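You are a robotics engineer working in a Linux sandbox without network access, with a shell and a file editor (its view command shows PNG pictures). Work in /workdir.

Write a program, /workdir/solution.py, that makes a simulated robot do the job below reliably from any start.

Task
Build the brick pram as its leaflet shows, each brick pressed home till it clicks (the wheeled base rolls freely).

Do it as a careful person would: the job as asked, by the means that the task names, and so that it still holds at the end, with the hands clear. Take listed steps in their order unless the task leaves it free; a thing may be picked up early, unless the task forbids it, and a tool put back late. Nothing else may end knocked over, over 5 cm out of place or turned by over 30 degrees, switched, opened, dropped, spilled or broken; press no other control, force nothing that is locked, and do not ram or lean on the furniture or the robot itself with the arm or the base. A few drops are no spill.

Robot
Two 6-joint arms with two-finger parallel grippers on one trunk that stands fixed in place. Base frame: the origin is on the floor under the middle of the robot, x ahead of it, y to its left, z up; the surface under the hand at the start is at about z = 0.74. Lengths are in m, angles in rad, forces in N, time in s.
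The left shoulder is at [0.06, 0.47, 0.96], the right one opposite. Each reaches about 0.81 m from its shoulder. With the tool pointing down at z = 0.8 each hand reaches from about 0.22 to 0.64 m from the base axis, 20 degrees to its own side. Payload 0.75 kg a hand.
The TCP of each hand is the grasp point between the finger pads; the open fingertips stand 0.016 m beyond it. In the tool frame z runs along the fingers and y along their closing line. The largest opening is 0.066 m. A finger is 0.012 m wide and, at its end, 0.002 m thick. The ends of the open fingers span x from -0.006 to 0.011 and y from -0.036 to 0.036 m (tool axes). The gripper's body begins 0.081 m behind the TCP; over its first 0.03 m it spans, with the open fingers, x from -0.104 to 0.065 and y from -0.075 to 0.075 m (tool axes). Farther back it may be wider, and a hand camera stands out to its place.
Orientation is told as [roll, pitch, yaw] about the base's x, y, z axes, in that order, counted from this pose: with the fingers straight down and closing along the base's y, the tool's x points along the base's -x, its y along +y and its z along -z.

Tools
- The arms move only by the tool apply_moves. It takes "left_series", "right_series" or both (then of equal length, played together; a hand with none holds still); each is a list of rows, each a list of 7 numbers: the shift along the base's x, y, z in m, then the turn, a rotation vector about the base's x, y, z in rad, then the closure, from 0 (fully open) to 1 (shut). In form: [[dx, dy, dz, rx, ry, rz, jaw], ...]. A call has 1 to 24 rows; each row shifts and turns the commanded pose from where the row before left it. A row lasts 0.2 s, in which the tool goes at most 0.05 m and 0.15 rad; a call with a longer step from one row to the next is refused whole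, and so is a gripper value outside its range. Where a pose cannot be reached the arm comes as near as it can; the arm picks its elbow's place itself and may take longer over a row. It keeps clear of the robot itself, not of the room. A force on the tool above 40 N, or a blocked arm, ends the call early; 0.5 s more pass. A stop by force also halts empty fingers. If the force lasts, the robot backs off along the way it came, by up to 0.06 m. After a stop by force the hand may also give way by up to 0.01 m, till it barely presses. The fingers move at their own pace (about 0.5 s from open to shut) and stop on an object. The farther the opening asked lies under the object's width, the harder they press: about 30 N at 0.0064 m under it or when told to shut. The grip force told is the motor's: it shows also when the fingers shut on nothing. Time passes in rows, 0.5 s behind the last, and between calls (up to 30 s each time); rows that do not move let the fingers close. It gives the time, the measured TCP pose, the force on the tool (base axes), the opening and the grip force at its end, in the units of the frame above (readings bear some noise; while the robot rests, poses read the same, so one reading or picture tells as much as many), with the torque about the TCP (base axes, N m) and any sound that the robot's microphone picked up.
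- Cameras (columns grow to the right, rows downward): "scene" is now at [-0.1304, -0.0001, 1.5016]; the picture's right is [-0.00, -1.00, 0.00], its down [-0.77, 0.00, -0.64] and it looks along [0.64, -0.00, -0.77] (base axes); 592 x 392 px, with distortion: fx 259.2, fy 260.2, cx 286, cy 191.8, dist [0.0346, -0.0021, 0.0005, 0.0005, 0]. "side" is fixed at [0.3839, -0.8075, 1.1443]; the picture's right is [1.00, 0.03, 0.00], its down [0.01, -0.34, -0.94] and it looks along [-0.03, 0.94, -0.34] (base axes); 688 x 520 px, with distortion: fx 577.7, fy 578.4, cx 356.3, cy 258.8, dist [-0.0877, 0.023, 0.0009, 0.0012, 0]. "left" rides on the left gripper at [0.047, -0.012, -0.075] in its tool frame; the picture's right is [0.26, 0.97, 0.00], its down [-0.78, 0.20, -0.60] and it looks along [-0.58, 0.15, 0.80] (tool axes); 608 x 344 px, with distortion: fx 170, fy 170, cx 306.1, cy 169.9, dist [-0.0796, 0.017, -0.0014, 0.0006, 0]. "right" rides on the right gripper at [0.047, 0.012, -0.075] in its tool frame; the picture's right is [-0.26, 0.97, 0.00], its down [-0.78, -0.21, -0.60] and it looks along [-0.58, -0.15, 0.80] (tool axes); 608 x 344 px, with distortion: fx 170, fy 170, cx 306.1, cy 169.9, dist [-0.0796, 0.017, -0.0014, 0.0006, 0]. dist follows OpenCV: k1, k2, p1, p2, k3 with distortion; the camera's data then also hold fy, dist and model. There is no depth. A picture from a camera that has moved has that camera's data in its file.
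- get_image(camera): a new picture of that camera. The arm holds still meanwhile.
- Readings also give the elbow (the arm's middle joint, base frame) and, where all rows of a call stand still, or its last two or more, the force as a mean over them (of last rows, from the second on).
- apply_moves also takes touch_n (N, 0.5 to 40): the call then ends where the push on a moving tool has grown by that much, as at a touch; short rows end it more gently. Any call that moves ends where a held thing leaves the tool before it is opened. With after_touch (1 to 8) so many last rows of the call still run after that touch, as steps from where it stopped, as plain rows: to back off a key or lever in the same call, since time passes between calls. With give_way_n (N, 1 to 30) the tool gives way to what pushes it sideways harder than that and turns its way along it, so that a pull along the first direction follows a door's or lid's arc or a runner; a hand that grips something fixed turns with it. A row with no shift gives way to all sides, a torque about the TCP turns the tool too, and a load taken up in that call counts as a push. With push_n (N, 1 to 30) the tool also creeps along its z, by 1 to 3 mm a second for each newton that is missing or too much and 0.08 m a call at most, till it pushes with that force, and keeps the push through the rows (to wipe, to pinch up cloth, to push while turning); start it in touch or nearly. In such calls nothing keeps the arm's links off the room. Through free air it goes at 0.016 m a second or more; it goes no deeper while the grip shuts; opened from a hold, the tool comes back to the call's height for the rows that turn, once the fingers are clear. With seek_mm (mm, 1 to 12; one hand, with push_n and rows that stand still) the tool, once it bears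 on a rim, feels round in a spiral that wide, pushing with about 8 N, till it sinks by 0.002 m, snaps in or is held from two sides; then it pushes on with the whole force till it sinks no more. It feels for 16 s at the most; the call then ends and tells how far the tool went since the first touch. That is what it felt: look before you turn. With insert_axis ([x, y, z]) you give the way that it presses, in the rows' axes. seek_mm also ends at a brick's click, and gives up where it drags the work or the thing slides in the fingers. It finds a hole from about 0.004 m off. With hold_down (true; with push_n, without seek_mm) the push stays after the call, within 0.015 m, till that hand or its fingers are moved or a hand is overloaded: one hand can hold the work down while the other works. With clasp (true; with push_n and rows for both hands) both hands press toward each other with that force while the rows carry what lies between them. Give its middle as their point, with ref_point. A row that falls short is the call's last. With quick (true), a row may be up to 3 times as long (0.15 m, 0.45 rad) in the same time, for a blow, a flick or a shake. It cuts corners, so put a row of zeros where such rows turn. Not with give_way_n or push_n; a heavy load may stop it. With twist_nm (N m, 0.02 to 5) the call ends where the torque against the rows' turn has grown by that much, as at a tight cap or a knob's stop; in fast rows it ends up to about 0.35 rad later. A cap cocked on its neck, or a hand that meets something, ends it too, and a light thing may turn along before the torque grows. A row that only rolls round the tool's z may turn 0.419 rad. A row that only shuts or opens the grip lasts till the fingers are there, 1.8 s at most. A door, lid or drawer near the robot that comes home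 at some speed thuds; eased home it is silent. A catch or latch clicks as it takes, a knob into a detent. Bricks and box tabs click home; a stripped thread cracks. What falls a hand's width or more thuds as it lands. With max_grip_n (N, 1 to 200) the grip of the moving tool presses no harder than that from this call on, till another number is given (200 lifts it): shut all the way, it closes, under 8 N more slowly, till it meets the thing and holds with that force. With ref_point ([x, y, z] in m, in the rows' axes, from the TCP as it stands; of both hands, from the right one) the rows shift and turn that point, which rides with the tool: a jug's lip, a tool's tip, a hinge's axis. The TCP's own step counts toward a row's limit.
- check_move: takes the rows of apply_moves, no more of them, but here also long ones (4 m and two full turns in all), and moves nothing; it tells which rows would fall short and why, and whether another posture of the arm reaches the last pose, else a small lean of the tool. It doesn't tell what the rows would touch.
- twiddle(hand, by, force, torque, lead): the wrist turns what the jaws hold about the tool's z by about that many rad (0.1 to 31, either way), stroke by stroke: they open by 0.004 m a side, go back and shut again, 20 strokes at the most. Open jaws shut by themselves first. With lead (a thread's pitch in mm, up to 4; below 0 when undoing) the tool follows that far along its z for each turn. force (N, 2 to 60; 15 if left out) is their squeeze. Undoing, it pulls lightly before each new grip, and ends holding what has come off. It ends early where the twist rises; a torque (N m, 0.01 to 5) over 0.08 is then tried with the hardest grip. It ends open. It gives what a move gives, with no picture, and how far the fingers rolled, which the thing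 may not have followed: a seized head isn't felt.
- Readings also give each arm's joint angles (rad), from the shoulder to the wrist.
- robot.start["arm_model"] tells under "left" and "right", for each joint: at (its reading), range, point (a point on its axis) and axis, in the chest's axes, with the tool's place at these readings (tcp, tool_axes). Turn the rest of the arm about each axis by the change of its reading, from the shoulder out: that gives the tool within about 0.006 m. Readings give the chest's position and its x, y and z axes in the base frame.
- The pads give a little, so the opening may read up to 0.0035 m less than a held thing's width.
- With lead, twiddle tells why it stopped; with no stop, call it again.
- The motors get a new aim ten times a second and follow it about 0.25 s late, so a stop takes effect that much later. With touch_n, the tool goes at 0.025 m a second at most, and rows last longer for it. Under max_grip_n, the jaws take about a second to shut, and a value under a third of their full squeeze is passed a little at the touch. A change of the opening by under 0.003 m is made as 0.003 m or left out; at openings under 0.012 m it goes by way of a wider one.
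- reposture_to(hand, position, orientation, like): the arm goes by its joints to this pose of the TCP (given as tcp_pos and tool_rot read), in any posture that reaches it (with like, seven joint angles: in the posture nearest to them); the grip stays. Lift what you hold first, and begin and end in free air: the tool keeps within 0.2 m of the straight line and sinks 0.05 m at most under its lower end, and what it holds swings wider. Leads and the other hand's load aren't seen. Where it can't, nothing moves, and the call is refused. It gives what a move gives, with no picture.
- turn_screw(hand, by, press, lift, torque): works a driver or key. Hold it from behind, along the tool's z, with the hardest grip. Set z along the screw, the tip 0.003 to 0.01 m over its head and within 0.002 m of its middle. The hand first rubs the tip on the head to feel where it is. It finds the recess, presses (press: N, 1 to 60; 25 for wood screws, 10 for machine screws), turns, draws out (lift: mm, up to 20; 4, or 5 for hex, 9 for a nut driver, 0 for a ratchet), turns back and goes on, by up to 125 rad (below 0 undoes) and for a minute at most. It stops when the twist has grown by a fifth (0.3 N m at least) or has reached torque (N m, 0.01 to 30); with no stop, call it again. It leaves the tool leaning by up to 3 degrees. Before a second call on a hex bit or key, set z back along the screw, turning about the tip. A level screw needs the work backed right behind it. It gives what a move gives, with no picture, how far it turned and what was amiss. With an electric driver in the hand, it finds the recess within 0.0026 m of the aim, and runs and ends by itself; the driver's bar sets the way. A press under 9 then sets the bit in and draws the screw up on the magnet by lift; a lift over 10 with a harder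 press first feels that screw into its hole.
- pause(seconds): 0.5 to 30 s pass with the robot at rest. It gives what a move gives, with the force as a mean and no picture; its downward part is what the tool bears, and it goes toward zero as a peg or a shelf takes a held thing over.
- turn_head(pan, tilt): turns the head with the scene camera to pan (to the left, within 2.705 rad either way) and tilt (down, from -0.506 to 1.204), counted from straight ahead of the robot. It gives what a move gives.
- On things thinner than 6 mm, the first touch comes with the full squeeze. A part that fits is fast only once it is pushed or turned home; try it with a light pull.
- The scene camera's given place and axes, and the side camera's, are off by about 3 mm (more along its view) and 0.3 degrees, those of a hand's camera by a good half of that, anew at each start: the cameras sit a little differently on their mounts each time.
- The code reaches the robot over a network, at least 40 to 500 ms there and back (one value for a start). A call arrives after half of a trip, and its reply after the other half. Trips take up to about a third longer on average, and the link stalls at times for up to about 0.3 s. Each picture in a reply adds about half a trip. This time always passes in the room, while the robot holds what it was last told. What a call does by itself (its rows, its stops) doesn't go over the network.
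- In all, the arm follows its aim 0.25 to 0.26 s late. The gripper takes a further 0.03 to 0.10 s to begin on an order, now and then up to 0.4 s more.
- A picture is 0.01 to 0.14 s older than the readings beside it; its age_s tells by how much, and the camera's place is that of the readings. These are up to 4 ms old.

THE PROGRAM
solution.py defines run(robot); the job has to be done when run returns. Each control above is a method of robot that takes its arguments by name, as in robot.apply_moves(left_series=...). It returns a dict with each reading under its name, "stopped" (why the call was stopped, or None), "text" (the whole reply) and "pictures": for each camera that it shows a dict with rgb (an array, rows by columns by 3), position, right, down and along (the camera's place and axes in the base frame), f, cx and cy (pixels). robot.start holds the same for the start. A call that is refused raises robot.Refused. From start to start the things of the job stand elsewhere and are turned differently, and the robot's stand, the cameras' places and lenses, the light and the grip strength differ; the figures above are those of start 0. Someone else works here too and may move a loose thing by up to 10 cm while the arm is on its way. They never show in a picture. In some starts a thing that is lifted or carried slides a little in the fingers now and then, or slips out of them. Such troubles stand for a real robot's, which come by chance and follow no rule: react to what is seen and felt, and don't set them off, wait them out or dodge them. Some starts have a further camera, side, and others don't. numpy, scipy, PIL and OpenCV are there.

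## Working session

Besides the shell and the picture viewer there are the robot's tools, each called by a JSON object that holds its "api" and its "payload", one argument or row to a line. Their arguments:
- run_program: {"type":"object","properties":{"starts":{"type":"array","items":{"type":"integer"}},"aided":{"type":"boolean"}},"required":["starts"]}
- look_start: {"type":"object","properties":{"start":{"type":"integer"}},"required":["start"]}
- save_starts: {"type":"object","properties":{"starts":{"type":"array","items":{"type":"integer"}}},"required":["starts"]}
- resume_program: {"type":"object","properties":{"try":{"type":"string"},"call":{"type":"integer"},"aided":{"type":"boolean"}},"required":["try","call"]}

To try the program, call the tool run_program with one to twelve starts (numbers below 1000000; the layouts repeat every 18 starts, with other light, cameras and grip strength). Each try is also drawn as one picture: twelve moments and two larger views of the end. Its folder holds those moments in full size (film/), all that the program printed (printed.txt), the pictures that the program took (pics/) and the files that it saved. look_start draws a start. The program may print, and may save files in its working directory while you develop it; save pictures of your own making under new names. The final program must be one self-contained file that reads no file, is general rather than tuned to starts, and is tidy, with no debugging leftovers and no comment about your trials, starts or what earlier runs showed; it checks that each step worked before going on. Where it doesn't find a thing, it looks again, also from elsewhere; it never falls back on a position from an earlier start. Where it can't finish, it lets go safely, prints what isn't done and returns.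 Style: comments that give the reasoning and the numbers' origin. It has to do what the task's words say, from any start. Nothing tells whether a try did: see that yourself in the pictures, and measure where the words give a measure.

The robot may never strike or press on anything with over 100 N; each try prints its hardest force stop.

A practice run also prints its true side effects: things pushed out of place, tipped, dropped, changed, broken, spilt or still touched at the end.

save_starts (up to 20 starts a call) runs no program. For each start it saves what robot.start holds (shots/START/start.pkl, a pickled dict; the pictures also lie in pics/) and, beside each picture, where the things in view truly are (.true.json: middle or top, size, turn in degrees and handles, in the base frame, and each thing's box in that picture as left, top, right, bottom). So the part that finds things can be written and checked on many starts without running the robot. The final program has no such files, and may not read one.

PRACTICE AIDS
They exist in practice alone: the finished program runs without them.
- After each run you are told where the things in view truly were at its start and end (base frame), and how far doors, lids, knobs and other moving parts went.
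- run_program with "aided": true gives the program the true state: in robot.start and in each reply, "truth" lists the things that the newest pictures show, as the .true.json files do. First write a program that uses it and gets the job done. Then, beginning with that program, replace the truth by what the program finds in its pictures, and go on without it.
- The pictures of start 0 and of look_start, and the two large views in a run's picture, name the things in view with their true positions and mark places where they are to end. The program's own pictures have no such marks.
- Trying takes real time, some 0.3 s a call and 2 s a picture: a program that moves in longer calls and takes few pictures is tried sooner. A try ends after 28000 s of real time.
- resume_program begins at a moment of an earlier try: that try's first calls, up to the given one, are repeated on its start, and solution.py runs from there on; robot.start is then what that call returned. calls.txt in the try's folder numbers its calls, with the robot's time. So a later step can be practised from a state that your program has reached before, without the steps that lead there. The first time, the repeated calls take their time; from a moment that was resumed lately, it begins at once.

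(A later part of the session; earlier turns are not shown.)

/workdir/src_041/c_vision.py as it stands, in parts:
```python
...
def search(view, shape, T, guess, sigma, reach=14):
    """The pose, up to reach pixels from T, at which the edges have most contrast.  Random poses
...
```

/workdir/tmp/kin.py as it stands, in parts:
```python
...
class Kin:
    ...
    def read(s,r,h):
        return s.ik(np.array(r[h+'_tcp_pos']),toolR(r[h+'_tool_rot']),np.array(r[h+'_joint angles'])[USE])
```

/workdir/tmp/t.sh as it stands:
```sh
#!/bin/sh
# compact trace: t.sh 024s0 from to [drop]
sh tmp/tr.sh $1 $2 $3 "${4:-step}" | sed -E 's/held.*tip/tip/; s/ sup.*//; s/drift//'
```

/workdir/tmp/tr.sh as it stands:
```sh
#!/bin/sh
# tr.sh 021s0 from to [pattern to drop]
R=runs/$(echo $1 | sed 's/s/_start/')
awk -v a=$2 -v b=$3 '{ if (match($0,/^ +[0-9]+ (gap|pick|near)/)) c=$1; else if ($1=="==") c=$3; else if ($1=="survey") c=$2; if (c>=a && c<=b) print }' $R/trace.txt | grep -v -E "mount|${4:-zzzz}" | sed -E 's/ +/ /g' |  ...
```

```bash
cd /workdir && cat > tmp/sum.py <<'E'
import re,glob,sys
for f in sorted(glob.glob('runs/%s_start*/trace.txt'%sys.argv[1])):
    t=open(f).read(); out=[]
    for b in t.split('== call ')[1:]:
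        m=re.match(r'(\d+) real \S+ (\w)\w+ (.*?) -> (None|\[.*?\])',b)
        name=m[3].replace('wheeled base','PRAM' if m[4]=='None' else 'rev').replace('yellow ','y').replace('blue ','b').replace('white ','w').replace('red ','r').replace('pink 2x2 plate','pink').replace('black 1x4 plate','blk')
        if m[4]=='None' and name!='PRAM': name+='~'
        n=b.count('line_up ->')
        out.append('%s%s%s%s%s'%('%s:'%m[1] if len(sys.argv)>2 or n>3 or 'Setback' in b or 'pop' in b else '',name,'(%d)'%n if n>1 else '','P'*b.count('pop'),'!' if 'Setback' in b else ''))
    print(f[14:].split('/')[0],' '.join(out),'|',t.strip().split('\n')[-1][:40])
E
python3 tmp/sum.py 041
```

```text
36 PRAM b2x4 w2x4 b2x4 pink 232:w2x2(4) b1x4 b1x4 r2x4 r2x4 rslope(2) 638:yroundP rev yround(3) rev yround rev PRAM y1x4 rev blk rev | >> The pram is built.
39 PRAM b2x4 w2x4(2) b2x4 rev pink(2) w2x2 b1x4 PRAM b1x4 468:r2x4(4) rev r2x4 rslope yround rev yround(2) y1x4 rev blk rev | >> The pram is built.
40 PRAM b2x4 w2x4 b2x4(2) rev pink w2x2(2) b1x4 b1x4 r2x4 rev r2x4 rslope(2) yround yround rev 775:y1x4(3)PP rev PRAM 913:blk(2)P rev 980:blk(5)PP rev | >> The pram is built.
43 PRAM b2x4 w2x4 b2x4(2) rev 240:pink(4) rev w2x2 433:b1x4(4) b1x4(2) r2x4 r2x4 rslope(2) 818:yround! 829:yround! yround~ 861:yround! yround~ yround 939:yround! 949:yround~! yround~ 986:yround! yround~ yround(2) rev 1110:y1x4(4) rev blk(2) rev blk~ 1308:blk~! 1320:blk~! blk rev | >> The pram is built.
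45 PRAM b2x4(3) w2x4 b2x4 pink PRAM w2x2(2) b1x4 b1x4 r2x4 r2x4 PRAM rslope PRAM yround rev yround y1x4(3) rev PRAM PRAM blk(2) rev | >> The pram is built.
47 PRAM b2x4 w2x4 136:b2x4! 145:b2x4! | >> Not fitted: pink 2x2 plate of step 3,
49 6:PRAM! PRAM b2x4(2) w2x4 b2x4 pink(2) w2x2(3) 389:b1x4! b1x4 b1x4(2) r2x4 rev r2x4 rev rslope(2) 799:yround(14)! rev 1028:yround(14)! rev 1254:yround(14)! rev yround(3) PRAM 1575:yround(5) rev 1719:y1x4(2)PP rev blk rev | >> The pram is built.
51 PRAM b2x4 w2x4 b2x4 pink w2x2(2) b1x4(2) b1x4 r2x4(3) rev r2x4 rslope yround yround(2) 755:y1x4(2)PP rev blk rev | >> The pram is built.
```

```bash
cd /workdir && grep -E '^==' runs/041_start49/trace.txt | sed -n '16,26p' | cut -c1-120; sh tmp/t.sh 041s49 815 935 'step|urge|sink' | cut -c1-80 | grep -v 'line_up'
```

```text
== call 799 real 2407s: right yellow round -> [ 40.  -24.   38.4] tilt 12 camside [0. 1.] stretch 513
== call 998 real 2877s: right wheeled base -> [-32.    0.   57.6] tilt 20 camside [0.9 0. ] stretch 485
== call 1028 real 2949s: right yellow round -> [ 40.  -24.   38.4] tilt 12 camside [0.1 1. ] stretch 515
== call 1221 real 3373s: right wheeled base -> [-32.    0.   57.6] tilt 20 camside [ 0.9 -0.1] stretch 495
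== call 1254 real 3438s: right yellow round -> [ 40.  -24.   38.4] tilt 12 camside [0.1 1. ] stretch 518
== call 1432 real 3839s: right wheeled base -> [-32.    0.   57.6] tilt 20 camside [ 0.9 -0.1] stretch 506
== call 1462 real 3906s: right yellow round -> [ 40.  -24.   38.4] tilt 12 camside [0.1 1. ] stretch 527
== call 1546 real 4060s: right wheeled base -> None tilt 20 camside [0.9 0. ] stretch 535
== call 1575 real 4097s: left yellow round -> [40.  24.  38.4] tilt -26 camside [0.  0.9] stretch 537
== call 1689 real 4298s: left wheeled base -> [40.  24.  38.4] tilt 12 camside [ 0. -1.] stretch 549
== call 1719 real 4345s: left yellow 1x4 -> [40.   0.  57.6] tilt 35 camside [-0.  -0.8] stretch 533
 816 gap 0.24 -1.80 19.01 0.03 -0.37 -0.12 load 1.9 tip 0.0 0.0
 818 gap 0.14 0.51 12.09 -0.05 0.18 0.20 load -0.5 tip -0.0 -0.0
 821 gap 0.06 -3.00 8.40 -0.54 0.89 1.68 load 0.1 tip 0.0 -0.0
 825 gap 0.09 -3.56 6.57 -0.51 0.66 1.82 load 1.5 tip 0.2 0.0
 touch -> False
 829 gap 0.72 -3.27 9.81 -0.55 0.48 1.87 load -1.9 tip 0.1 0.0
 lift -> True
 832 gap 0.18 -2.57 6.53 -0.52 0.67 2.57 load 3.0 tip 0.0 -0.0
 836 gap 0.20 -2.58 6.50 -0.39 0.43 2.61 load 3.8 tip -0.0 0.2
 touch -> False
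 840 gap 1.09 -2.25 11.31 -0.47 0.44 2.58 load -1.3 tip -0.1 0.1
 lift -> True
 842 gap -0.48 -2.43 6.57 -0.30 0.53 3.35 load -0.4 tip -0.0 0.0
 845 gap -0.49 -2.39 6.61 -0.06 0.38 3.31 load 7.4 tip -0.0 0.3
 touch -> False
 849 gap 0.09 -2.64 10.99 -0.36 0.17 3.41 load -0.3 tip -0.0 0.1
 lift -> True
 854 gap 0.75 -2.61 6.48 -0.10 0.60 2.15 load 2.6 tip 0.0 0.0
 858 gap 0.76 -2.61 6.53 0.01 0.39 2.15 load 7.5 tip -0.0 0.1
 touch -> False
 862 gap 1.55 -2.36 10.99 -0.48 0.41 2.18 load -1.8 tip -0.1 0.0
 lift -> True
 865 gap 0.55 -2.55 6.39 -0.05 0.36 2.72 load -0.5 tip -0.0 -0.0
 868 gap 0.72 -2.23 6.39 0.22 0.33 2.72 load 8.0 tip 0.0 -0.0
 touch -> False
 872 gap 1.41 -1.63 10.56 -0.07 0.47 2.69 load -1.5 tip -0.0 -0.0
 lift -> True
 874 gap -0.14 -2.98 6.96 -0.01 0.10 3.57 load 1.1 tip 0.0 -0.0
 878 gap -0.39 -3.18 6.42 -0.37 -0.01 3.56 load 7.9 tip -0.0 0.1
 touch -> False
 883 gap -0.72 -3.19 9.69 -0.18 -0.09 3.59 load -2.4 tip -0.0 0.0
 lift -> True
 887 gap -0.99 -2.64 6.90 -0.53 0.42 1.38 load -0.6 tip -0.0 0.0
 890 gap 0.20 -2.53 7.73 -0.57 0.28 0.88 load -1.2 tip -0.0 -0.0
 893 gap -0.06 -2.56 6.53 -1.14 0.20 0.86 load 10.5 tip 0.0 0.1
 touch -> False
 897 gap 0.63 -2.04 11.21 -0.67 -0.31 0.75 load 0.2 tip -0.1 0.1
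 lift -> True
 899 gap -0.68 -2.46 6.44 -0.75 -0.16 -0.02 load 4.0 tip -0.0 0.0
 902 gap -0.71 -2.48 6.45 -0.69 -0.28 -0.12 load 9.9 tip 0.0 0.1
 touch -> False
 906 gap -0.07 -2.10 10.44 -0.10 -0.44 -0.13 load -0.9 tip -0.0 0.0
 lift -> True
 910 gap 2.20 -2.20 6.64 -0.92 -0.33 -1.70 load 0.3 tip -0.0 -0.0
 913 gap 0.70 -2.99 7.19 -0.16 0.00 1.02 load -1.2 tip 0.0 -0.0
 916 gap 0.87 -2.98 6.50 -0.46 0.06 0.99 load 9.8 tip 0.0 0.1
 touch -> False
 920 gap 0.83 -2.72 9.00 -0.19 -0.32 0.99 load -0.5 tip 0.1 -0.0
 lift -> True
 924 gap 0.39 -2.45 6.61 -0.41 -0.17 0.87 load 5.6 tip 0.0 0.2
 touch -> False
 928 gap 0.27 -1.18 10.30 -0.34 -0.71 0.89 load -0.1 tip -0.1 0.1
 lift -> True
 930 gap 0.07 -1.59 6.39 -0.33 -0.44 -0.83 load 5.2 tip -0.0 0.0
 933 gap 0.06 -1.55 6.38 -0.40 -0.41 -0.86 load 8.0 tip 0.0 -0.0
 touch -> False
```

```bash
cd /workdir && cat tmp/ov.py | head -40; rm -f tmp/a.png; python3 tmp/ov.py runs/041_start49 836 845 2>&1 | tail -3; grep -E '^ +(836|845|1500|1510) gap' runs/041_start49/trace.txt | cut -c60-160; sh tmp/t.sh 041s49 1475 1545 'step|urge|sink' | cut -c1-80 | grep -v 'line_up'
```

```text
"""overlay of logged locate results: ov.py RUN call [call...]"""
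import sys,pickle,json,glob,cv2,numpy as np
sys.path.insert(0,'/workdir')
from pram import *
import pram
KINDS={k.name:k for k in list(SHAPES)}
def loadpic(run,call,cam):
    # pics are numbered by call (+offset)
    m=PICS(run)
    f=m[call]
    d=json.load(open(f[:-4]+'.json')) if glob.glob(f[:-4]+'.json') else json.load(open(run+'/pics/000_%s.json'%cam))
    d['rgb']=cv2.imread(f)[...,::-1].copy()
    return d
_P={}
def PICS(run):
    if run not in _P:
        F=[f for f in sorted(glob.glob(run+'/pics/*.png'),key=lambda f:int(f.split('/')[-1].split('_')[0])) if '/000_' not in f]
        C=[int(l.split()[0]) for l in open(run+'/calls.txt') if 'get_image' in l]
        _P[run]=dict(zip(C[len(C)-len(F):],F))
    return _P[run]
def shapeof(e):
    if e['key']=='pram': return Shape([(BASE,np.eye(4))]+[(KINDS[n],p) for n,p in e['built']])
    if e['key']=='fingers': return finger_outline(e['width'])
    return SHAPES[KINDS[e['key']]]
def viewof(run,e):
    v=View(loadpic(run,e['call'],e['cam'])); v.pose=e['vpose']
    if e['key']!='fingers':
        for side in (-1,1):
            wedge=np.vstack([finger_section(e['width'],side,h) for h in (0,62*MM)])
            for c in (wedge,finger_knuckle(e['width'],side)): fill_hull(v.blind,v.project(e['tool'],c),1)
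        v.blind=grown(v.blind,3)
    v.screens=[(shapeof(dict(e,key=k)),b,c) for k,b,c in e['screens']]
    return v
def draw(run,es,S=4,box=None):
    v=viewof(run,es[0]); im=cv2.resize(v.image[...,::-1].astype(np.uint8),None,fx=S,fy=S,interpolation=cv2.INTER_CUBIC); P=[]
    for e,col in zip(es,[(0,255,0),(0,0,255),(255,0,255),(0,255,255)]*9):
        if e['key']=='fingers': continue
        v=viewof(run,e); o=Outline(v,shapeof(e),e['T']); P.append(o.pixels)
        for p in o.pixels: cv2.circle(im,tuple(np.rint((p+0.5)*S-0.5).astype(int)),1,col,-1)
    P=np.vstack(P); c=(P.min(0)+P.max(0))/2; w,h=box or (240,200)
  3.8  held   0.05  -0.18  -0.48   0.39  -0.85  -0.01  tip -0.0 0.2  sup 0.83 0.78
  7.4  held   0.06  -0.14  -0.43   0.66  -0.79  -0.00  tip -0.0 0.3  sup 0.83 0.78
 1475 gap 10.63 0.43 64.07 0.47 0.01 0.60 load -0.5 tip -0.0 -0.0
 1477 gap -1.30 -1.82 16.43 -0.30 -0.16 -0.23 load 1.7 tip 0.0 0.0
 1479 gap 1.91 0.91 10.70 0.01 0.36 -0.04 load -0.3 tip -0.0 -0.0
 1481 gap -0.52 -0.86 9.84 -1.16 0.21 -0.14 load -0.7 tip 0.0 -0.0
 1483 gap 0.72 -2.83 7.51 -0.33 0.51 2.10 load 0.4 tip 0.0 0.0
 1487 gap 0.61 -3.79 4.36 -0.55 0.61 1.99 load 5.7 tip -0.1 0.1
 1489 gap 0.63 -3.65 4.48 -0.36 0.70 1.84 load 6.2 tip 0.0 0.4
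 1491 gap 0.62 -2.85 4.37 -0.79 -0.23 1.96 load 6.3 tip 0.0 0.8
 1493 gap 0.61 -0.25 4.15 -1.05 0.53 2.33 load 1.5 tip -0.1 0.0
 1495 gap 0.59 1.80 4.03 -1.00 0.71 2.57 load 2.7 tip -0.1 -0.0
 slide -> False
 1499 gap 1.67 3.15 9.13 -0.26 0.85 2.67 load 0.5 tip -0.1 -0.1
 lift -> True
 1502 gap 0.33 -2.85 7.36 -0.00 0.00 -0.10 load -0.3 tip -0.0 -0.0
 1507 gap -0.93 -3.72 4.43 -0.47 -0.07 -0.07 load 7.6 tip 0.1 -0.0
 1509 gap -0.95 -3.35 4.41 -0.47 -0.44 0.05 load 2.2 tip 0.1 0.1
 1511 gap -1.01 -1.43 4.33 -1.01 -0.19 0.14 load 3.0 tip 0.0 0.0
 1513 gap -1.11 0.89 4.14 -0.96 -0.43 0.48 load 5.8 tip 0.0 0.2
 1515 gap -1.19 1.01 4.04 -0.76 -0.00 0.65 load 2.1 tip 0.0 0.0
 1517 gap -1.19 2.25 4.13 -1.23 -0.31 0.82 load 6.0 tip 0.0 0.2
 slide -> False
 1521 gap -1.08 2.50 6.87 -1.00 -0.04 0.80 load -1.8 tip -0.0 -0.1
 lift -> True
 1523 gap 0.03 -3.08 6.31 0.20 -0.39 -0.42 load -1.3 tip -0.0 -0.0
 1529 gap 0.09 -3.60 4.38 0.10 -0.32 -0.52 load 5.0 tip 0.1 0.1
 1531 gap 0.02 -2.19 4.27 -0.31 -0.44 -0.03 load 3.8 tip 0.2 0.0
 1533 gap 0.08 -0.81 4.32 -0.45 -0.36 0.08 load 5.4 tip 0.1 0.1
 1535 gap -0.15 0.22 3.04 -0.37 0.33 0.18 load 3.2 tip 0.2 0.1
 slide -> True
 push 3 read 6.2  -0.1 0.0 -0.4
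 1537 gap -0.20 0.16 2.63 -0.31 0.40 0.07 load 4.9 tip 0.1 0.1
 !! 1538 apply_moves ['heard: click']
 push 5.5 read 7.2  -0.9 -0.0 -2.8
 1539 gap -0.22 -0.03 -0.03 -0.77 0.13 0.10 load 6.7 tip 0.1 0.0
 press -> True
```

View /workdir/tmp/a.png

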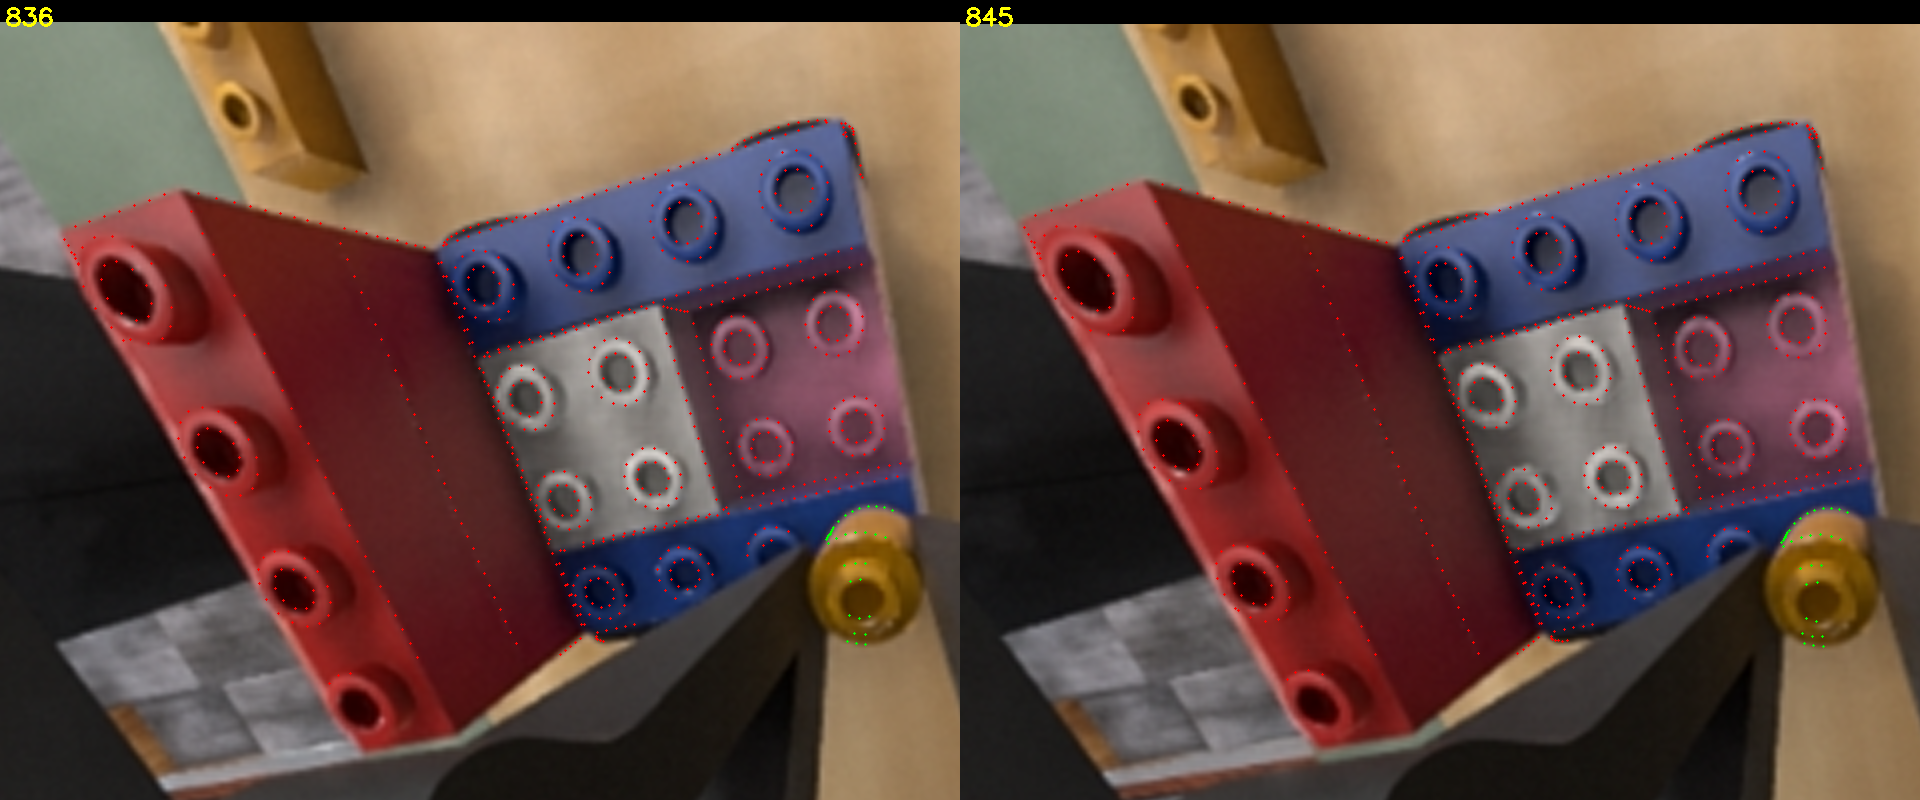

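```bash
cd /workdir && for d in runs/041_start*; do echo $d $(grep '!!' $d/trace.txt | grep -o 'click' | wc -l) $(grep '!!' $d/trace.txt | grep -o 'pop' | wc -l) $(grep '!!' $d/trace.txt | grep -v 'click\|pop' | cut -c1-90); done; sh tmp/t.sh 041s51 772 905 'step|urge|sink|pick|near' | cut -c1-80 | grep -v 'line_up'
```

```text
runs/041_start36 16 1
runs/041_start39 13 0 !! 560 apply_moves ['stopped in row 6 (right hand): the force on the tool passed its !! 611 apply_moves ['stopped in row 5 (right hand): the force on the tool passed its
runs/041_start40 17 5
runs/041_start43 14 0
runs/041_start45 14 0
runs/041_start47 3 0
runs/041_start49 15 2 !! 24 apply_moves ['stopped in row 1 (right hand): the held thing left the tool; the !! 1020 apply_moves ['stopped in row 2 (right hand): the force on the tool passed its !! 1246 apply_moves ['stopped in row 3 (right hand): the force on the tool passed its !! 1455 apply_moves ['stopped in row 3 (right hand): the force on the tool passed its
runs/041_start51 16 2
 772 gap -0.70 0.04 7.56 0.03 0.38 -0.08 load 1.4 tip -0.0 -0.0
 775 gap -0.01 1.61 8.70 0.54 0.29 0.24 load -0.8 tip 0.0 0.0
 779 gap 0.46 1.69 4.89 0.49 0.12 0.28 load 2.8 tip 0.0 -0.1
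 781 gap -0.07 1.26 4.39 0.27 0.32 0.74 load 6.5 tip 0.3 -0.1
 783 gap 0.39 -0.76 4.69 0.85 0.37 0.02 load 3.1 tip -0.0 -0.3
 785 gap 0.53 -2.67 4.78 0.81 0.37 -0.04 load 7.2 tip -0.1 -0.3
 slide -> False
 788 gap 0.35 -3.06 7.52 0.66 0.10 -0.24 load -3.1 tip -0.1 -0.2
 lift -> True
 793 gap 0.15 1.80 7.82 0.23 -0.68 0.48 load -0.6 tip -0.0 -0.0
 799 gap -0.18 2.30 4.66 0.12 -0.46 0.75 load 3.5 tip -0.1 -0.1
 801 gap -0.28 1.78 4.63 0.12 -0.29 0.81 load 4.4 tip 0.0 -0.2
 803 gap -0.35 0.39 4.33 -0.06 -0.59 0.62 load 4.2 tip 0.2 0.1
 805 gap -0.33 0.20 4.14 -0.59 -0.50 0.47 load 5.7 tip 0.8 0.1
 !! 806 apply_moves ['heard: pop, click']
 807 gap -0.60 -0.28 0.65 0.22 -0.17 0.38 load 3.6 tip 0.3 -0.1
 slide -> True
 !! 808 apply_moves ['heard: click, pop, click']
 push 3.3 read 11.4  1.6 0.5 -0.2
 809 gap -0.36 -0.42 0.82 0.46 -0.88 0.29 load 10.1 tip -0.0 0.2
 press -> True
 survey 816 2 / 2 [356.86 -7.85]
== call 816 real 2414s: right wheeled base -> [40. 0. 57.6] tilt 12 camside [-0.
 819 find_brick -0.13 -0.04 1.25 -0.08 -0.15 0.39
 push 4 read 7.8  0.2 0.1 -0.2
 push 6.5 read 10.3  -0.0 0.4 -0.5
 push 8.5 read 13.9  0.1 0.3 -0.5
 push 14 read 17.0  -0.1 0.4 -0.6
 836 find_brick -0.07 0.05 0.82 -0.20 -0.17 0.04
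 survey 839 1 / 1 [352.83 -7.83]
== call 839 real 2488s: left black 1x4 plate -> [40. 0. 76.8] tilt 20 camside [ 
 852 gap -3.75 4.54 21.67 -0.76 -0.48 1.39 load -0.5 tip 0.0 0.0
 854 gap -0.30 1.26 13.19 -0.06 0.67 -0.12 load -0.4 tip 0.0 -0.0
 856 gap 0.08 1.18 5.84 0.51 0.42 0.45 load 0.0 tip -0.0 -0.0
 858 gap 0.27 0.29 9.73 0.10 0.11 0.01 load -2.1 tip 0.0 0.0
 863 gap 0.10 1.59 9.10 0.31 0.66 0.20 load -0.9 tip -0.0 0.0
 867 gap -0.07 2.61 4.87 0.08 0.35 0.39 load 2.4 tip 0.1 0.1
 869 gap -0.07 2.42 4.98 -0.22 0.30 0.47 load 3.5 tip 0.3 0.3
 871 gap -0.01 0.66 4.51 -0.13 0.81 0.13 load 5.3 tip 0.3 0.0
 873 gap -0.25 -0.42 3.27 0.14 0.48 -0.35 load 4.2 tip 0.1 0.1
 slide -> True
 push 3.3 read 7.3  0.5 0.2 -0.3
 875 gap -0.35 -0.34 3.04 0.18 0.46 -0.21 load 4.4 tip 0.0 0.1
 press -> True
 survey 881 1 / 1 [354.86 -5.61]
== call 881 real 2599s: left wheeled base -> [40. 0. 76.8] tilt 12 camside [ 0. 
 884 find_brick -0.10 0.00 1.99 0.03 0.39 -0.33
 push 4 read 6.0  0.0 -0.2 -0.2
 push 6.5 read 7.8  -0.3 0.2 -1.8
 push 8.5 read 10.1  -0.1 0.0 -3.0
 push 14 read 18.9  1.4 0.3 -3.3
 !! 896 apply_moves ['heard: click']
 push 20 read 26.2  0.2 0.4 -3.9
 push 27 read 26.7  -0.8 0.2 -4.0
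 901 find_brick -0.23 0.03 1.17 0.18 0.15 -0.18
>> The pram is built.
```

```bash
cd /workdir && tail -12 tmp/ov.py; rm -f tmp/a.png; python3 tmp/ov.py runs/041_start40 950 952 954 957 2>&1 | tail -3; python3 -c "
import cv2; a=cv2.imread('tmp/a.png'); print(a.shape); cv2.imwrite('tmp/a.png',cv2.resize(a,None,fx=0.7,fy=0.7,interpolation=cv2.INTER_AREA))"; sh tmp/t.sh 041s40 943 957 'step' | cut -c1-100
```

```text
    P=np.vstack(P); c=(P.min(0)+P.max(0))/2; w,h=box or (240,200)
    M=np.float32([[1,0,-int((c[0]-w/2)*S)],[0,1,-int((c[1]-h/2)*S)]])
    im=cv2.warpAffine(im,M,(w*S,h*S)); cv2.putText(im,str(es[0]['call']),(5,25),0,0.8,(0,255,255),2)
    return im
if __name__=='__main__':
    run=sys.argv[1] if sys.argv[1]!='-' else sorted(glob.glob('runs/*'))[-1]
    run=glob.glob(run if '/' in run else 'runs/%s*'%run)[0]
    LOG=pickle.load(open(run+'/log.pkl','rb'))[0]
    calls=list(map(int,sys.argv[2:])); S=4 if len(calls)<=2 else 3
    ims=[draw(run,[e for k,e in LOG if k=='loc' and e['call']==c],S) for c in calls]
    if len(ims)>1 and len(ims)%2: ims.append(ims[0]*0)
    cv2.imwrite('tmp/a.png',ims[0] if len(ims)==1 else np.vstack([np.hstack(ims[i:i+2]) for i in range(0,len(ims),2)]))
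(1200, 1440, 3)
 944 gap 0.48 1.74 8.72 0.16 0.76 0.04 load 0.6 tip -0.0 -0.0
 line_up -> True
 sink 3.8 swing 0.0
 urge 1 2.0
 urge 1 2.1
 948 gap -0.37 2.02 5.59 0.08 0.85 -0.00 load 3.7 tip -0.0 -0.0
 urge 0 6.8
 950 gap -0.39 1.73 5.51 0.17 0.83 -0.05 load 5.1 tip 0.0 0.2
 urge 0 5.4
 952 gap 1.36 -0.32 4.62 0.13 -0.18 -0.19 load 4.3 tip 0.1 0.9
 slide -> True
 push 3.3 read 1.7  -1.2 1.6 -6.2
 954 gap 9.20 -0.17 0.10 0.08 -4.75 -3.71 load 1.2 tip 0.5 5.4
 press -> False
 !! 956 apply_moves ['heard: pop']
 urge 1 -4.0
 957 gap 4.45 -0.05 4.04 0.27 0.91 -1.35 load -1.9 tip 0.0 -0.2
 urge 1 -4.0
 urge 1 -4.0
 urge 1 -4.0
```

View /workdir/tmp/a.png

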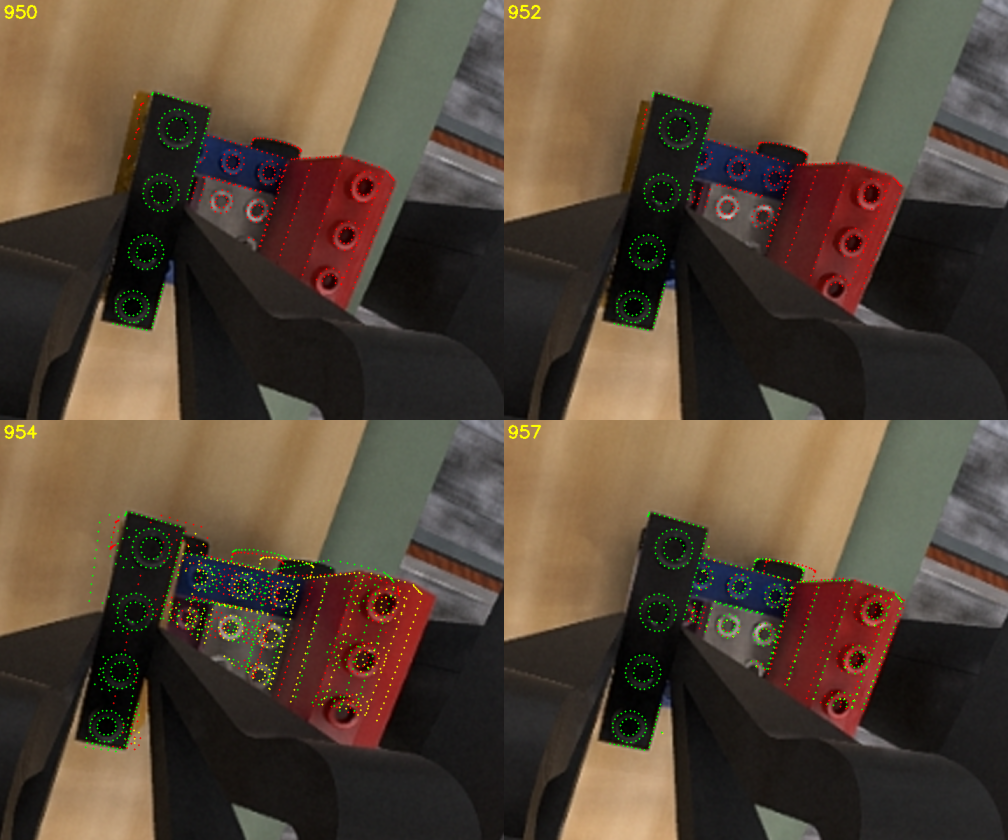

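```bash
cd /workdir && grep -E '^(==|>>)' runs/041_start43/trace.txt | tail -13 | cut -c1-110; sh tmp/t.sh 041s43 1225 1305 'step|urge|sink|pick|near' | cut -c1-80 | grep -v 'line_up' | head -40
```

```text
== call 1178 real 3032s: right wheeled base -> [40.   0.  57.6] tilt 12 camside [0.1 1. ] stretch 525
>> Fitted the yellow 1x4 of step 9.
== call 1203 real 3104s: left black 1x4 plate -> [40.   0.  76.8] tilt 28 camside [-0.1 -0.9] stretch 524
== call 1273 real 3273s: left wheeled base -> [40.   0.  76.8] tilt 12 camside [-0.1 -1. ] stretch 535
== call 1279 real 3286s: right black 1x4 plate -> None tilt 40 camside [-0.1 -0.8] stretch 493
== call 1308 real 3337s: right black 1x4 plate -> None tilt 20 camside [-0.9 -0.1] stretch 345
>> Setback at the black 1x4 plate of step 10: it is not where it was.
== call 1320 real 3350s: right black 1x4 plate -> None tilt 28 camside [-0.9 -0.1] stretch 348
>> Setback at the black 1x4 plate of step 10: it is not where it was.
== call 1337 real 3370s: left black 1x4 plate -> [40.   0.  76.8] tilt 28 camside [-0.1 -0.9] stretch 518
== call 1372 real 3440s: left wheeled base -> [40.   0.  76.8] tilt 12 camside [-0.1 -1. ] stretch 533
>> Fitted the black 1x4 plate of step 10.
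>> The pram is built.
 1228 gap 6.79 3.54 2.74 0.04 0.57 -0.24 load 1.5 tip 0.2 1.0
 1230 gap -0.28 0.31 -7.48 0.12 0.52 -0.58 load 2.8 tip 0.2 1.1
 slide -> True
 push 3.3 read 1.8  -1.5 0.3 -6.6
 1232 gap -1.78 0.71 -14.18 0.63 1.04 -0.51 load 1.1 tip 0.2 1.1
 press -> None
 1240 gap -1.53 -0.01 3.05 0.38 1.00 0.12 load -1.9 tip -0.1 -0.3
 1243 gap -0.75 0.20 3.26 -0.13 6.46 0.34 load -2.7 tip 0.1 -5.8
 1244 gap -0.71 0.30 3.21 -0.34 7.03 0.44 load -2.7 tip 0.1 -6.3
 1246 gap 0.39 -0.07 13.09 -0.54 2.51 0.64 load -0.6 tip 0.2 -2.3
 lift -> True
 1249 gap -0.67 1.04 10.32 -0.35 -1.73 0.15 load 1.5 tip 0.0 -0.0
 1254 gap -0.64 3.26 7.57 0.47 0.63 -0.26 load -1.5 tip -0.0 0.0
 1257 gap 0.03 1.82 7.86 -0.35 -0.06 0.80 load 1.1 tip 0.0 -0.0
 1260 gap -0.05 2.24 4.84 0.13 0.69 0.37 load 5.2 tip -0.1 -0.1
 1262 gap -0.24 2.22 4.45 -0.25 0.49 0.31 load 4.1 tip 0.1 0.4
 1264 gap 0.37 -0.69 3.76 -0.47 0.96 -0.11 load 4.2 tip 0.2 0.1
 slide -> True
 push 3.3 read 7.4  -0.1 -0.0 -0.1
 1266 gap 0.42 -0.86 3.74 -0.33 0.90 -0.03 load 6.9 tip 0.1 0.1
 press -> True
 survey 1273 1 / 1 [348.47 -8.65]
== call 1273 real 3273s: left wheeled base -> [40. 0. 76.8] tilt 12 camside [-0.
 1276 find_brick 1.36 -0.33 10.53 179.70 -0.03 0.15
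 survey 1279 1 / 1 [348.47 -8.65]
== call 1279 real 3286s: right black 1x4 plate -> None tilt 40 camside [-0.1 -0.
```

```bash
cd /workdir && cat > tmp/handle.py <<'E'
import re,glob,sys
# per attempt on the handle: list of (x,y,z,tip) in contact and the result
for f in sorted(glob.glob('runs/%s_start*/trace.txt'%sys.argv[1])):
    t=open(f).read()
    for b in t.split('== call ')[1:]:
        h=b.split('\n')[0]
        if not re.search(sys.argv[2],h) or 'None' in h: continue
        print(f[14:16],h[:4],h.split(': ')[1][:1],h[h.index('tilt'):])
        for a in b.split('line_up -> True')[1:]:
            o=[]
            for l in a.split('\n'):
                m=re.match(r'\s+(\d+) gap\s+(\S+)\s+(\S+)\s+(\S+).*load\s+(\S+).*tip \S+ (\S+)',l)
                if m: o.append('%.1f,%.1f,%.1f/%.0f%s'%(float(m[2]),float(m[3]),float(m[4]),float(m[5]),'^%.0f'%float(m[6]) if abs(float(m[6]))>0.7 else ''))
                elif 'pop' in l: o.append('POP')
                elif 'click' in l: o.append('*')
                elif '->' in l and 'line_up' not in l:
                    o.append(l.split()[0][:2]+('+' if 'True' in l else '-'))
                    if o[-1] in('sl-','to-','li+'): break
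            print('    ',' '.join(o))
E
python3 tmp/handle.py 041 'black' | cut -c1-220
```

```text
36 988  l tilt 28 camside [-0.1 -0.9] stretch 523
     0.5,1.3,4.1/3 -0.3,-0.1,3.1/5 sl+ -0.3,-0.1,3.0/5 pr+
39 960  l tilt 28 camside [ 0.1 -0.9] stretch 528
     0.5,1.7,4.0/4 0.8,1.4,4.2/7^1 1.0,-0.2,4.3/5^2 -0.4,-0.4,3.4/4 sl+ -0.1,-0.3,2.9/8 pr+
40 913  l tilt 20 camside [ 0.  -0.9] stretch 527
     1.4,1.1,5.2/3 to-
     -0.4,2.0,5.6/4 -0.4,1.7,5.5/5 1.4,-0.3,4.6/4^1 sl+ 9.2,-0.2,0.1/1^5 pr- POP 4.5,-0.1,4.0/-2 3.9,-0.0,4.5/-2^-3 4.0,0.0,4.2/-2^-3 li- 3.8,0.2,3.6/4
40 980  l tilt 20 camside [ 0.  -0.9] stretch 519
     -2.8,1.0,4.7/5 to-
     -0.5,4.0,4.3/6 -0.5,1.7,4.3/4 POP -0.1,0.2,4.2/4^2 0.1,-0.8,4.0/4^2 sl-
     POP 0.3,1.9,4.1/4 * -0.1,1.8,3.8/4^1 -0.1,-0.3,3.8/4^2 1.0,-0.5,2.7/5^4 sl-
     -0.9,2.1,3.5/4 -0.9,1.4,3.6/4 0.4,-0.8,3.5/3^4 sl-
     -0.8,2.0,3.6/5 -0.0,1.7,3.9/4^1 0.4,0.0,2.4/2^2 sl+ 1.2,-0.1,2.4/5^5 pr- -0.2,0.0,2.4/-2^-3 -0.1,-0.2,2.8/-3^-4 -0.3,-0.1,2.9/-2^-6 li- 4.2,2.3,3.6/4
43 1203 l tilt 28 camside [-0.1 -0.9] stretch 524
     6.8,3.5,2.7/2^1 -0.3,0.3,-7.5/3^1 sl+ -1.8,0.7,-14.2/1^1 pr- -1.5,-0.0,3.0/-2 -0.8,0.2,3.3/-3^-6 -0.7,0.3,3.2/-3^-6 0.4,-0.1,13.1/-1^-2 li+
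     -0.1,2.2,4.8/5 -0.2,2.2,4.5/4 0.4,-0.7,3.8/4 sl+ 0.4,-0.9,3.7/7 pr+
43 1337 l tilt 28 camside [-0.1 -0.9] stretch 518
     -0.9,2.3,5.4/4 -0.2,0.6,4.8/1 sl+ -0.2,0.6,4.1/6 pr+
45 931  l tilt 35 camside [ 0.  -0.8] stretch 558
     -0.6,2.9,3.5/4 -0.4,1.4,3.3/4 -0.5,-1.1,3.0/4 sl-
     -0.5,2.3,3.7/3 -0.4,1.4,3.2/3 -0.5,-0.6,2.6/1 sl+ -0.4,-0.5,1.9/8^2 pr+
49 1806 l tilt 28 camside [-0.  -0.9] stretch 539
     0.1,1.9,4.0/5 0.2,1.8,3.9/4^1 -0.2,-0.2,3.1/3 sl+ -0.0,-0.2,3.0/7 pr+
51 839  l tilt 20 camside [ 0.  -0.9] stretch 529
     -0.1,2.6,4.9/2 -0.1,2.4,5.0/4 -0.0,0.7,4.5/5 -0.2,-0.4,3.3/4 sl+ -0.3,-0.3,3.0/4 pr+
```

```bash
cd /workdir && sh tmp/t.sh 041s43 1203 1232 'step' | cut -c1-100 | tail -24;  grep -E '^ +12(1[0-9]|2[0-9]|3[0-2]|6[0-9]) gap' runs/041_start43/trace.txt | sed -E 's/gap.*held/held/' | cut -c1-110; rm -f tmp/a.png; python3 tmp/ov.py runs/041_start43 1228 1232 1266 1276 2>&1 | tail -3; python3 -c "
import cv2; a=cv2.imread('tmp/a.png'); cv2.imwrite('tmp/a.png',cv2.resize(a,None,fx=0.8,fy=0.8,interpolation=cv2.INTER_AREA))"
```

```text
 1211 pick 0.30 -1.48 0.32 -0.21 0.46 -0.59 lean 2.9 -3.9
 1216 gap 3.93 -5.45 20.12 -0.52 -2.79 -3.37 load -0.9 tip 0.0 0.0
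 1218 gap -0.56 -0.37 16.17 -0.25 -0.21 -0.30 load -0.0 tip 0.0 0.0
 1220 gap -0.65 1.51 6.66 0.36 0.02 0.25 load 1.4 tip -0.0 0.0
 1222 gap -0.45 2.38 6.93 0.58 0.40 0.30 load -1.3 tip 0.0 0.0
 line_up -> True
 sink 2.0 swing 0.0
 urge 1 2.0
 urge 1 2.0
 urge 1 2.0
 urge 1 1.8
 1228 gap 6.79 3.54 2.74 0.04 0.57 -0.24 load 1.5 tip 0.2 1.0
 urge 0 8.0
 1230 gap -0.28 0.31 -7.48 0.12 0.52 -0.58 load 2.8 tip 0.2 1.1
 slide -> True
 push 3.3 read 1.8  -1.5 0.3 -6.6
 1232 gap -1.78 0.71 -14.18 0.63 1.04 -0.51 load 1.1 tip 0.2 1.1
 press -> None
 urge 1 -4.0
 urge 1 -4.0
 urge 1 -4.0
 urge 1 -4.0
 urge 1 -4.0
 urge 1 -4.0
    1216 held  -0.02   0.27  -0.26  -1.06  -2.18   0.63  tip 0.0 0.0  sup 0.89 0.78
    1218 held   0.03   0.28  -0.28  -1.26  -2.39   0.55  tip 0.0 0.0  sup 0.88 0.73
    1220 held   0.08   0.30  -0.11  -1.19  -2.63   0.53  tip -0.0 0.0  sup 0.93 0.70
    1222 held   0.07   0.27  -0.07  -0.96  -2.35   0.53  tip 0.0 0.0  sup 0.87 0.71
    1228 held  -0.12   0.29   0.00  -1.53  -1.57   0.36  tip 0.2 1.0  sup 0.86 0.43
    1230 held  -0.11   0.27  -0.11  -1.57  -1.64   0.41  tip 0.2 1.1  sup 0.87 0.51
    1232 held  -0.11   0.27  -0.11  -1.57  -1.64   0.41  tip 0.2 1.1  sup 0.87 0.51
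    1260 held   0.08   0.29  -0.06  -1.55  -1.98   0.20  tip -0.1 -0.1  sup 0.88 0.74
    1262 held  -0.03   0.30  -0.20  -1.76  -1.79  -0.02  tip 0.1 0.4  sup 0.94 0.73
    1264 held  -0.07   0.29  -0.11  -1.90  -1.50  -0.07  tip 0.2 0.1  sup 0.88 0.72
    1266 held  -0.07   0.25  -0.17  -1.87  -1.64   0.01  tip 0.1 0.1  sup 0.88 0.70
    v=viewof(run,es[0]); im=cv2.resize(v.image[...,::-1].astype(np.uint8),None,fx=S,fy=S,interpolation=cv2.INTER_CUBIC); P=[]
                 ~~^^^
IndexError: list index out of range[ WARN:0@0.008] global loadsave.cpp:275 findDecoder imread_('tmp/a.png'): can't open/read file: check file path/integrity
Traceback (most recent call last):
  File "<string>", line 2, in <module>
    import cv2; a=cv2.imread('tmp/a.png'); cv2.imwrite('tmp/a.png',cv2.resize(a,None,fx=0.8,fy=0.8,interpolation=cv2.INTER_AREA))
                                                                   ~~~~~~~~~~^^^^^^^^^^^^^^^^^^^^^^^^^^^^^^^^^^^^^^^^^^^^^^^^^^^
cv2.error: OpenCV(4.12.0) /io/opencv/modules/imgproc/src/resize.cpp:4208: error: (-215:Assertion failed) !ssize.empty() in function 'resize'
```

View /workdir/tmp/a.png

```text
The path /workdir/tmp/a.png does not exist. Please provide a valid path.
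```

```bash
cd /workdir && rm -f tmp/a.png; python3 tmp/ov.py runs/041_start43 1222 1228 1266 1276 2>&1 | tail -3; python3 -c "
import cv2; a=cv2.imread('tmp/a.png'); cv2.imwrite('tmp/a.png',cv2.resize(a,None,fx=0.8,fy=0.8,interpolation=cv2.INTER_AREA))"
```

```text
(no output)
```

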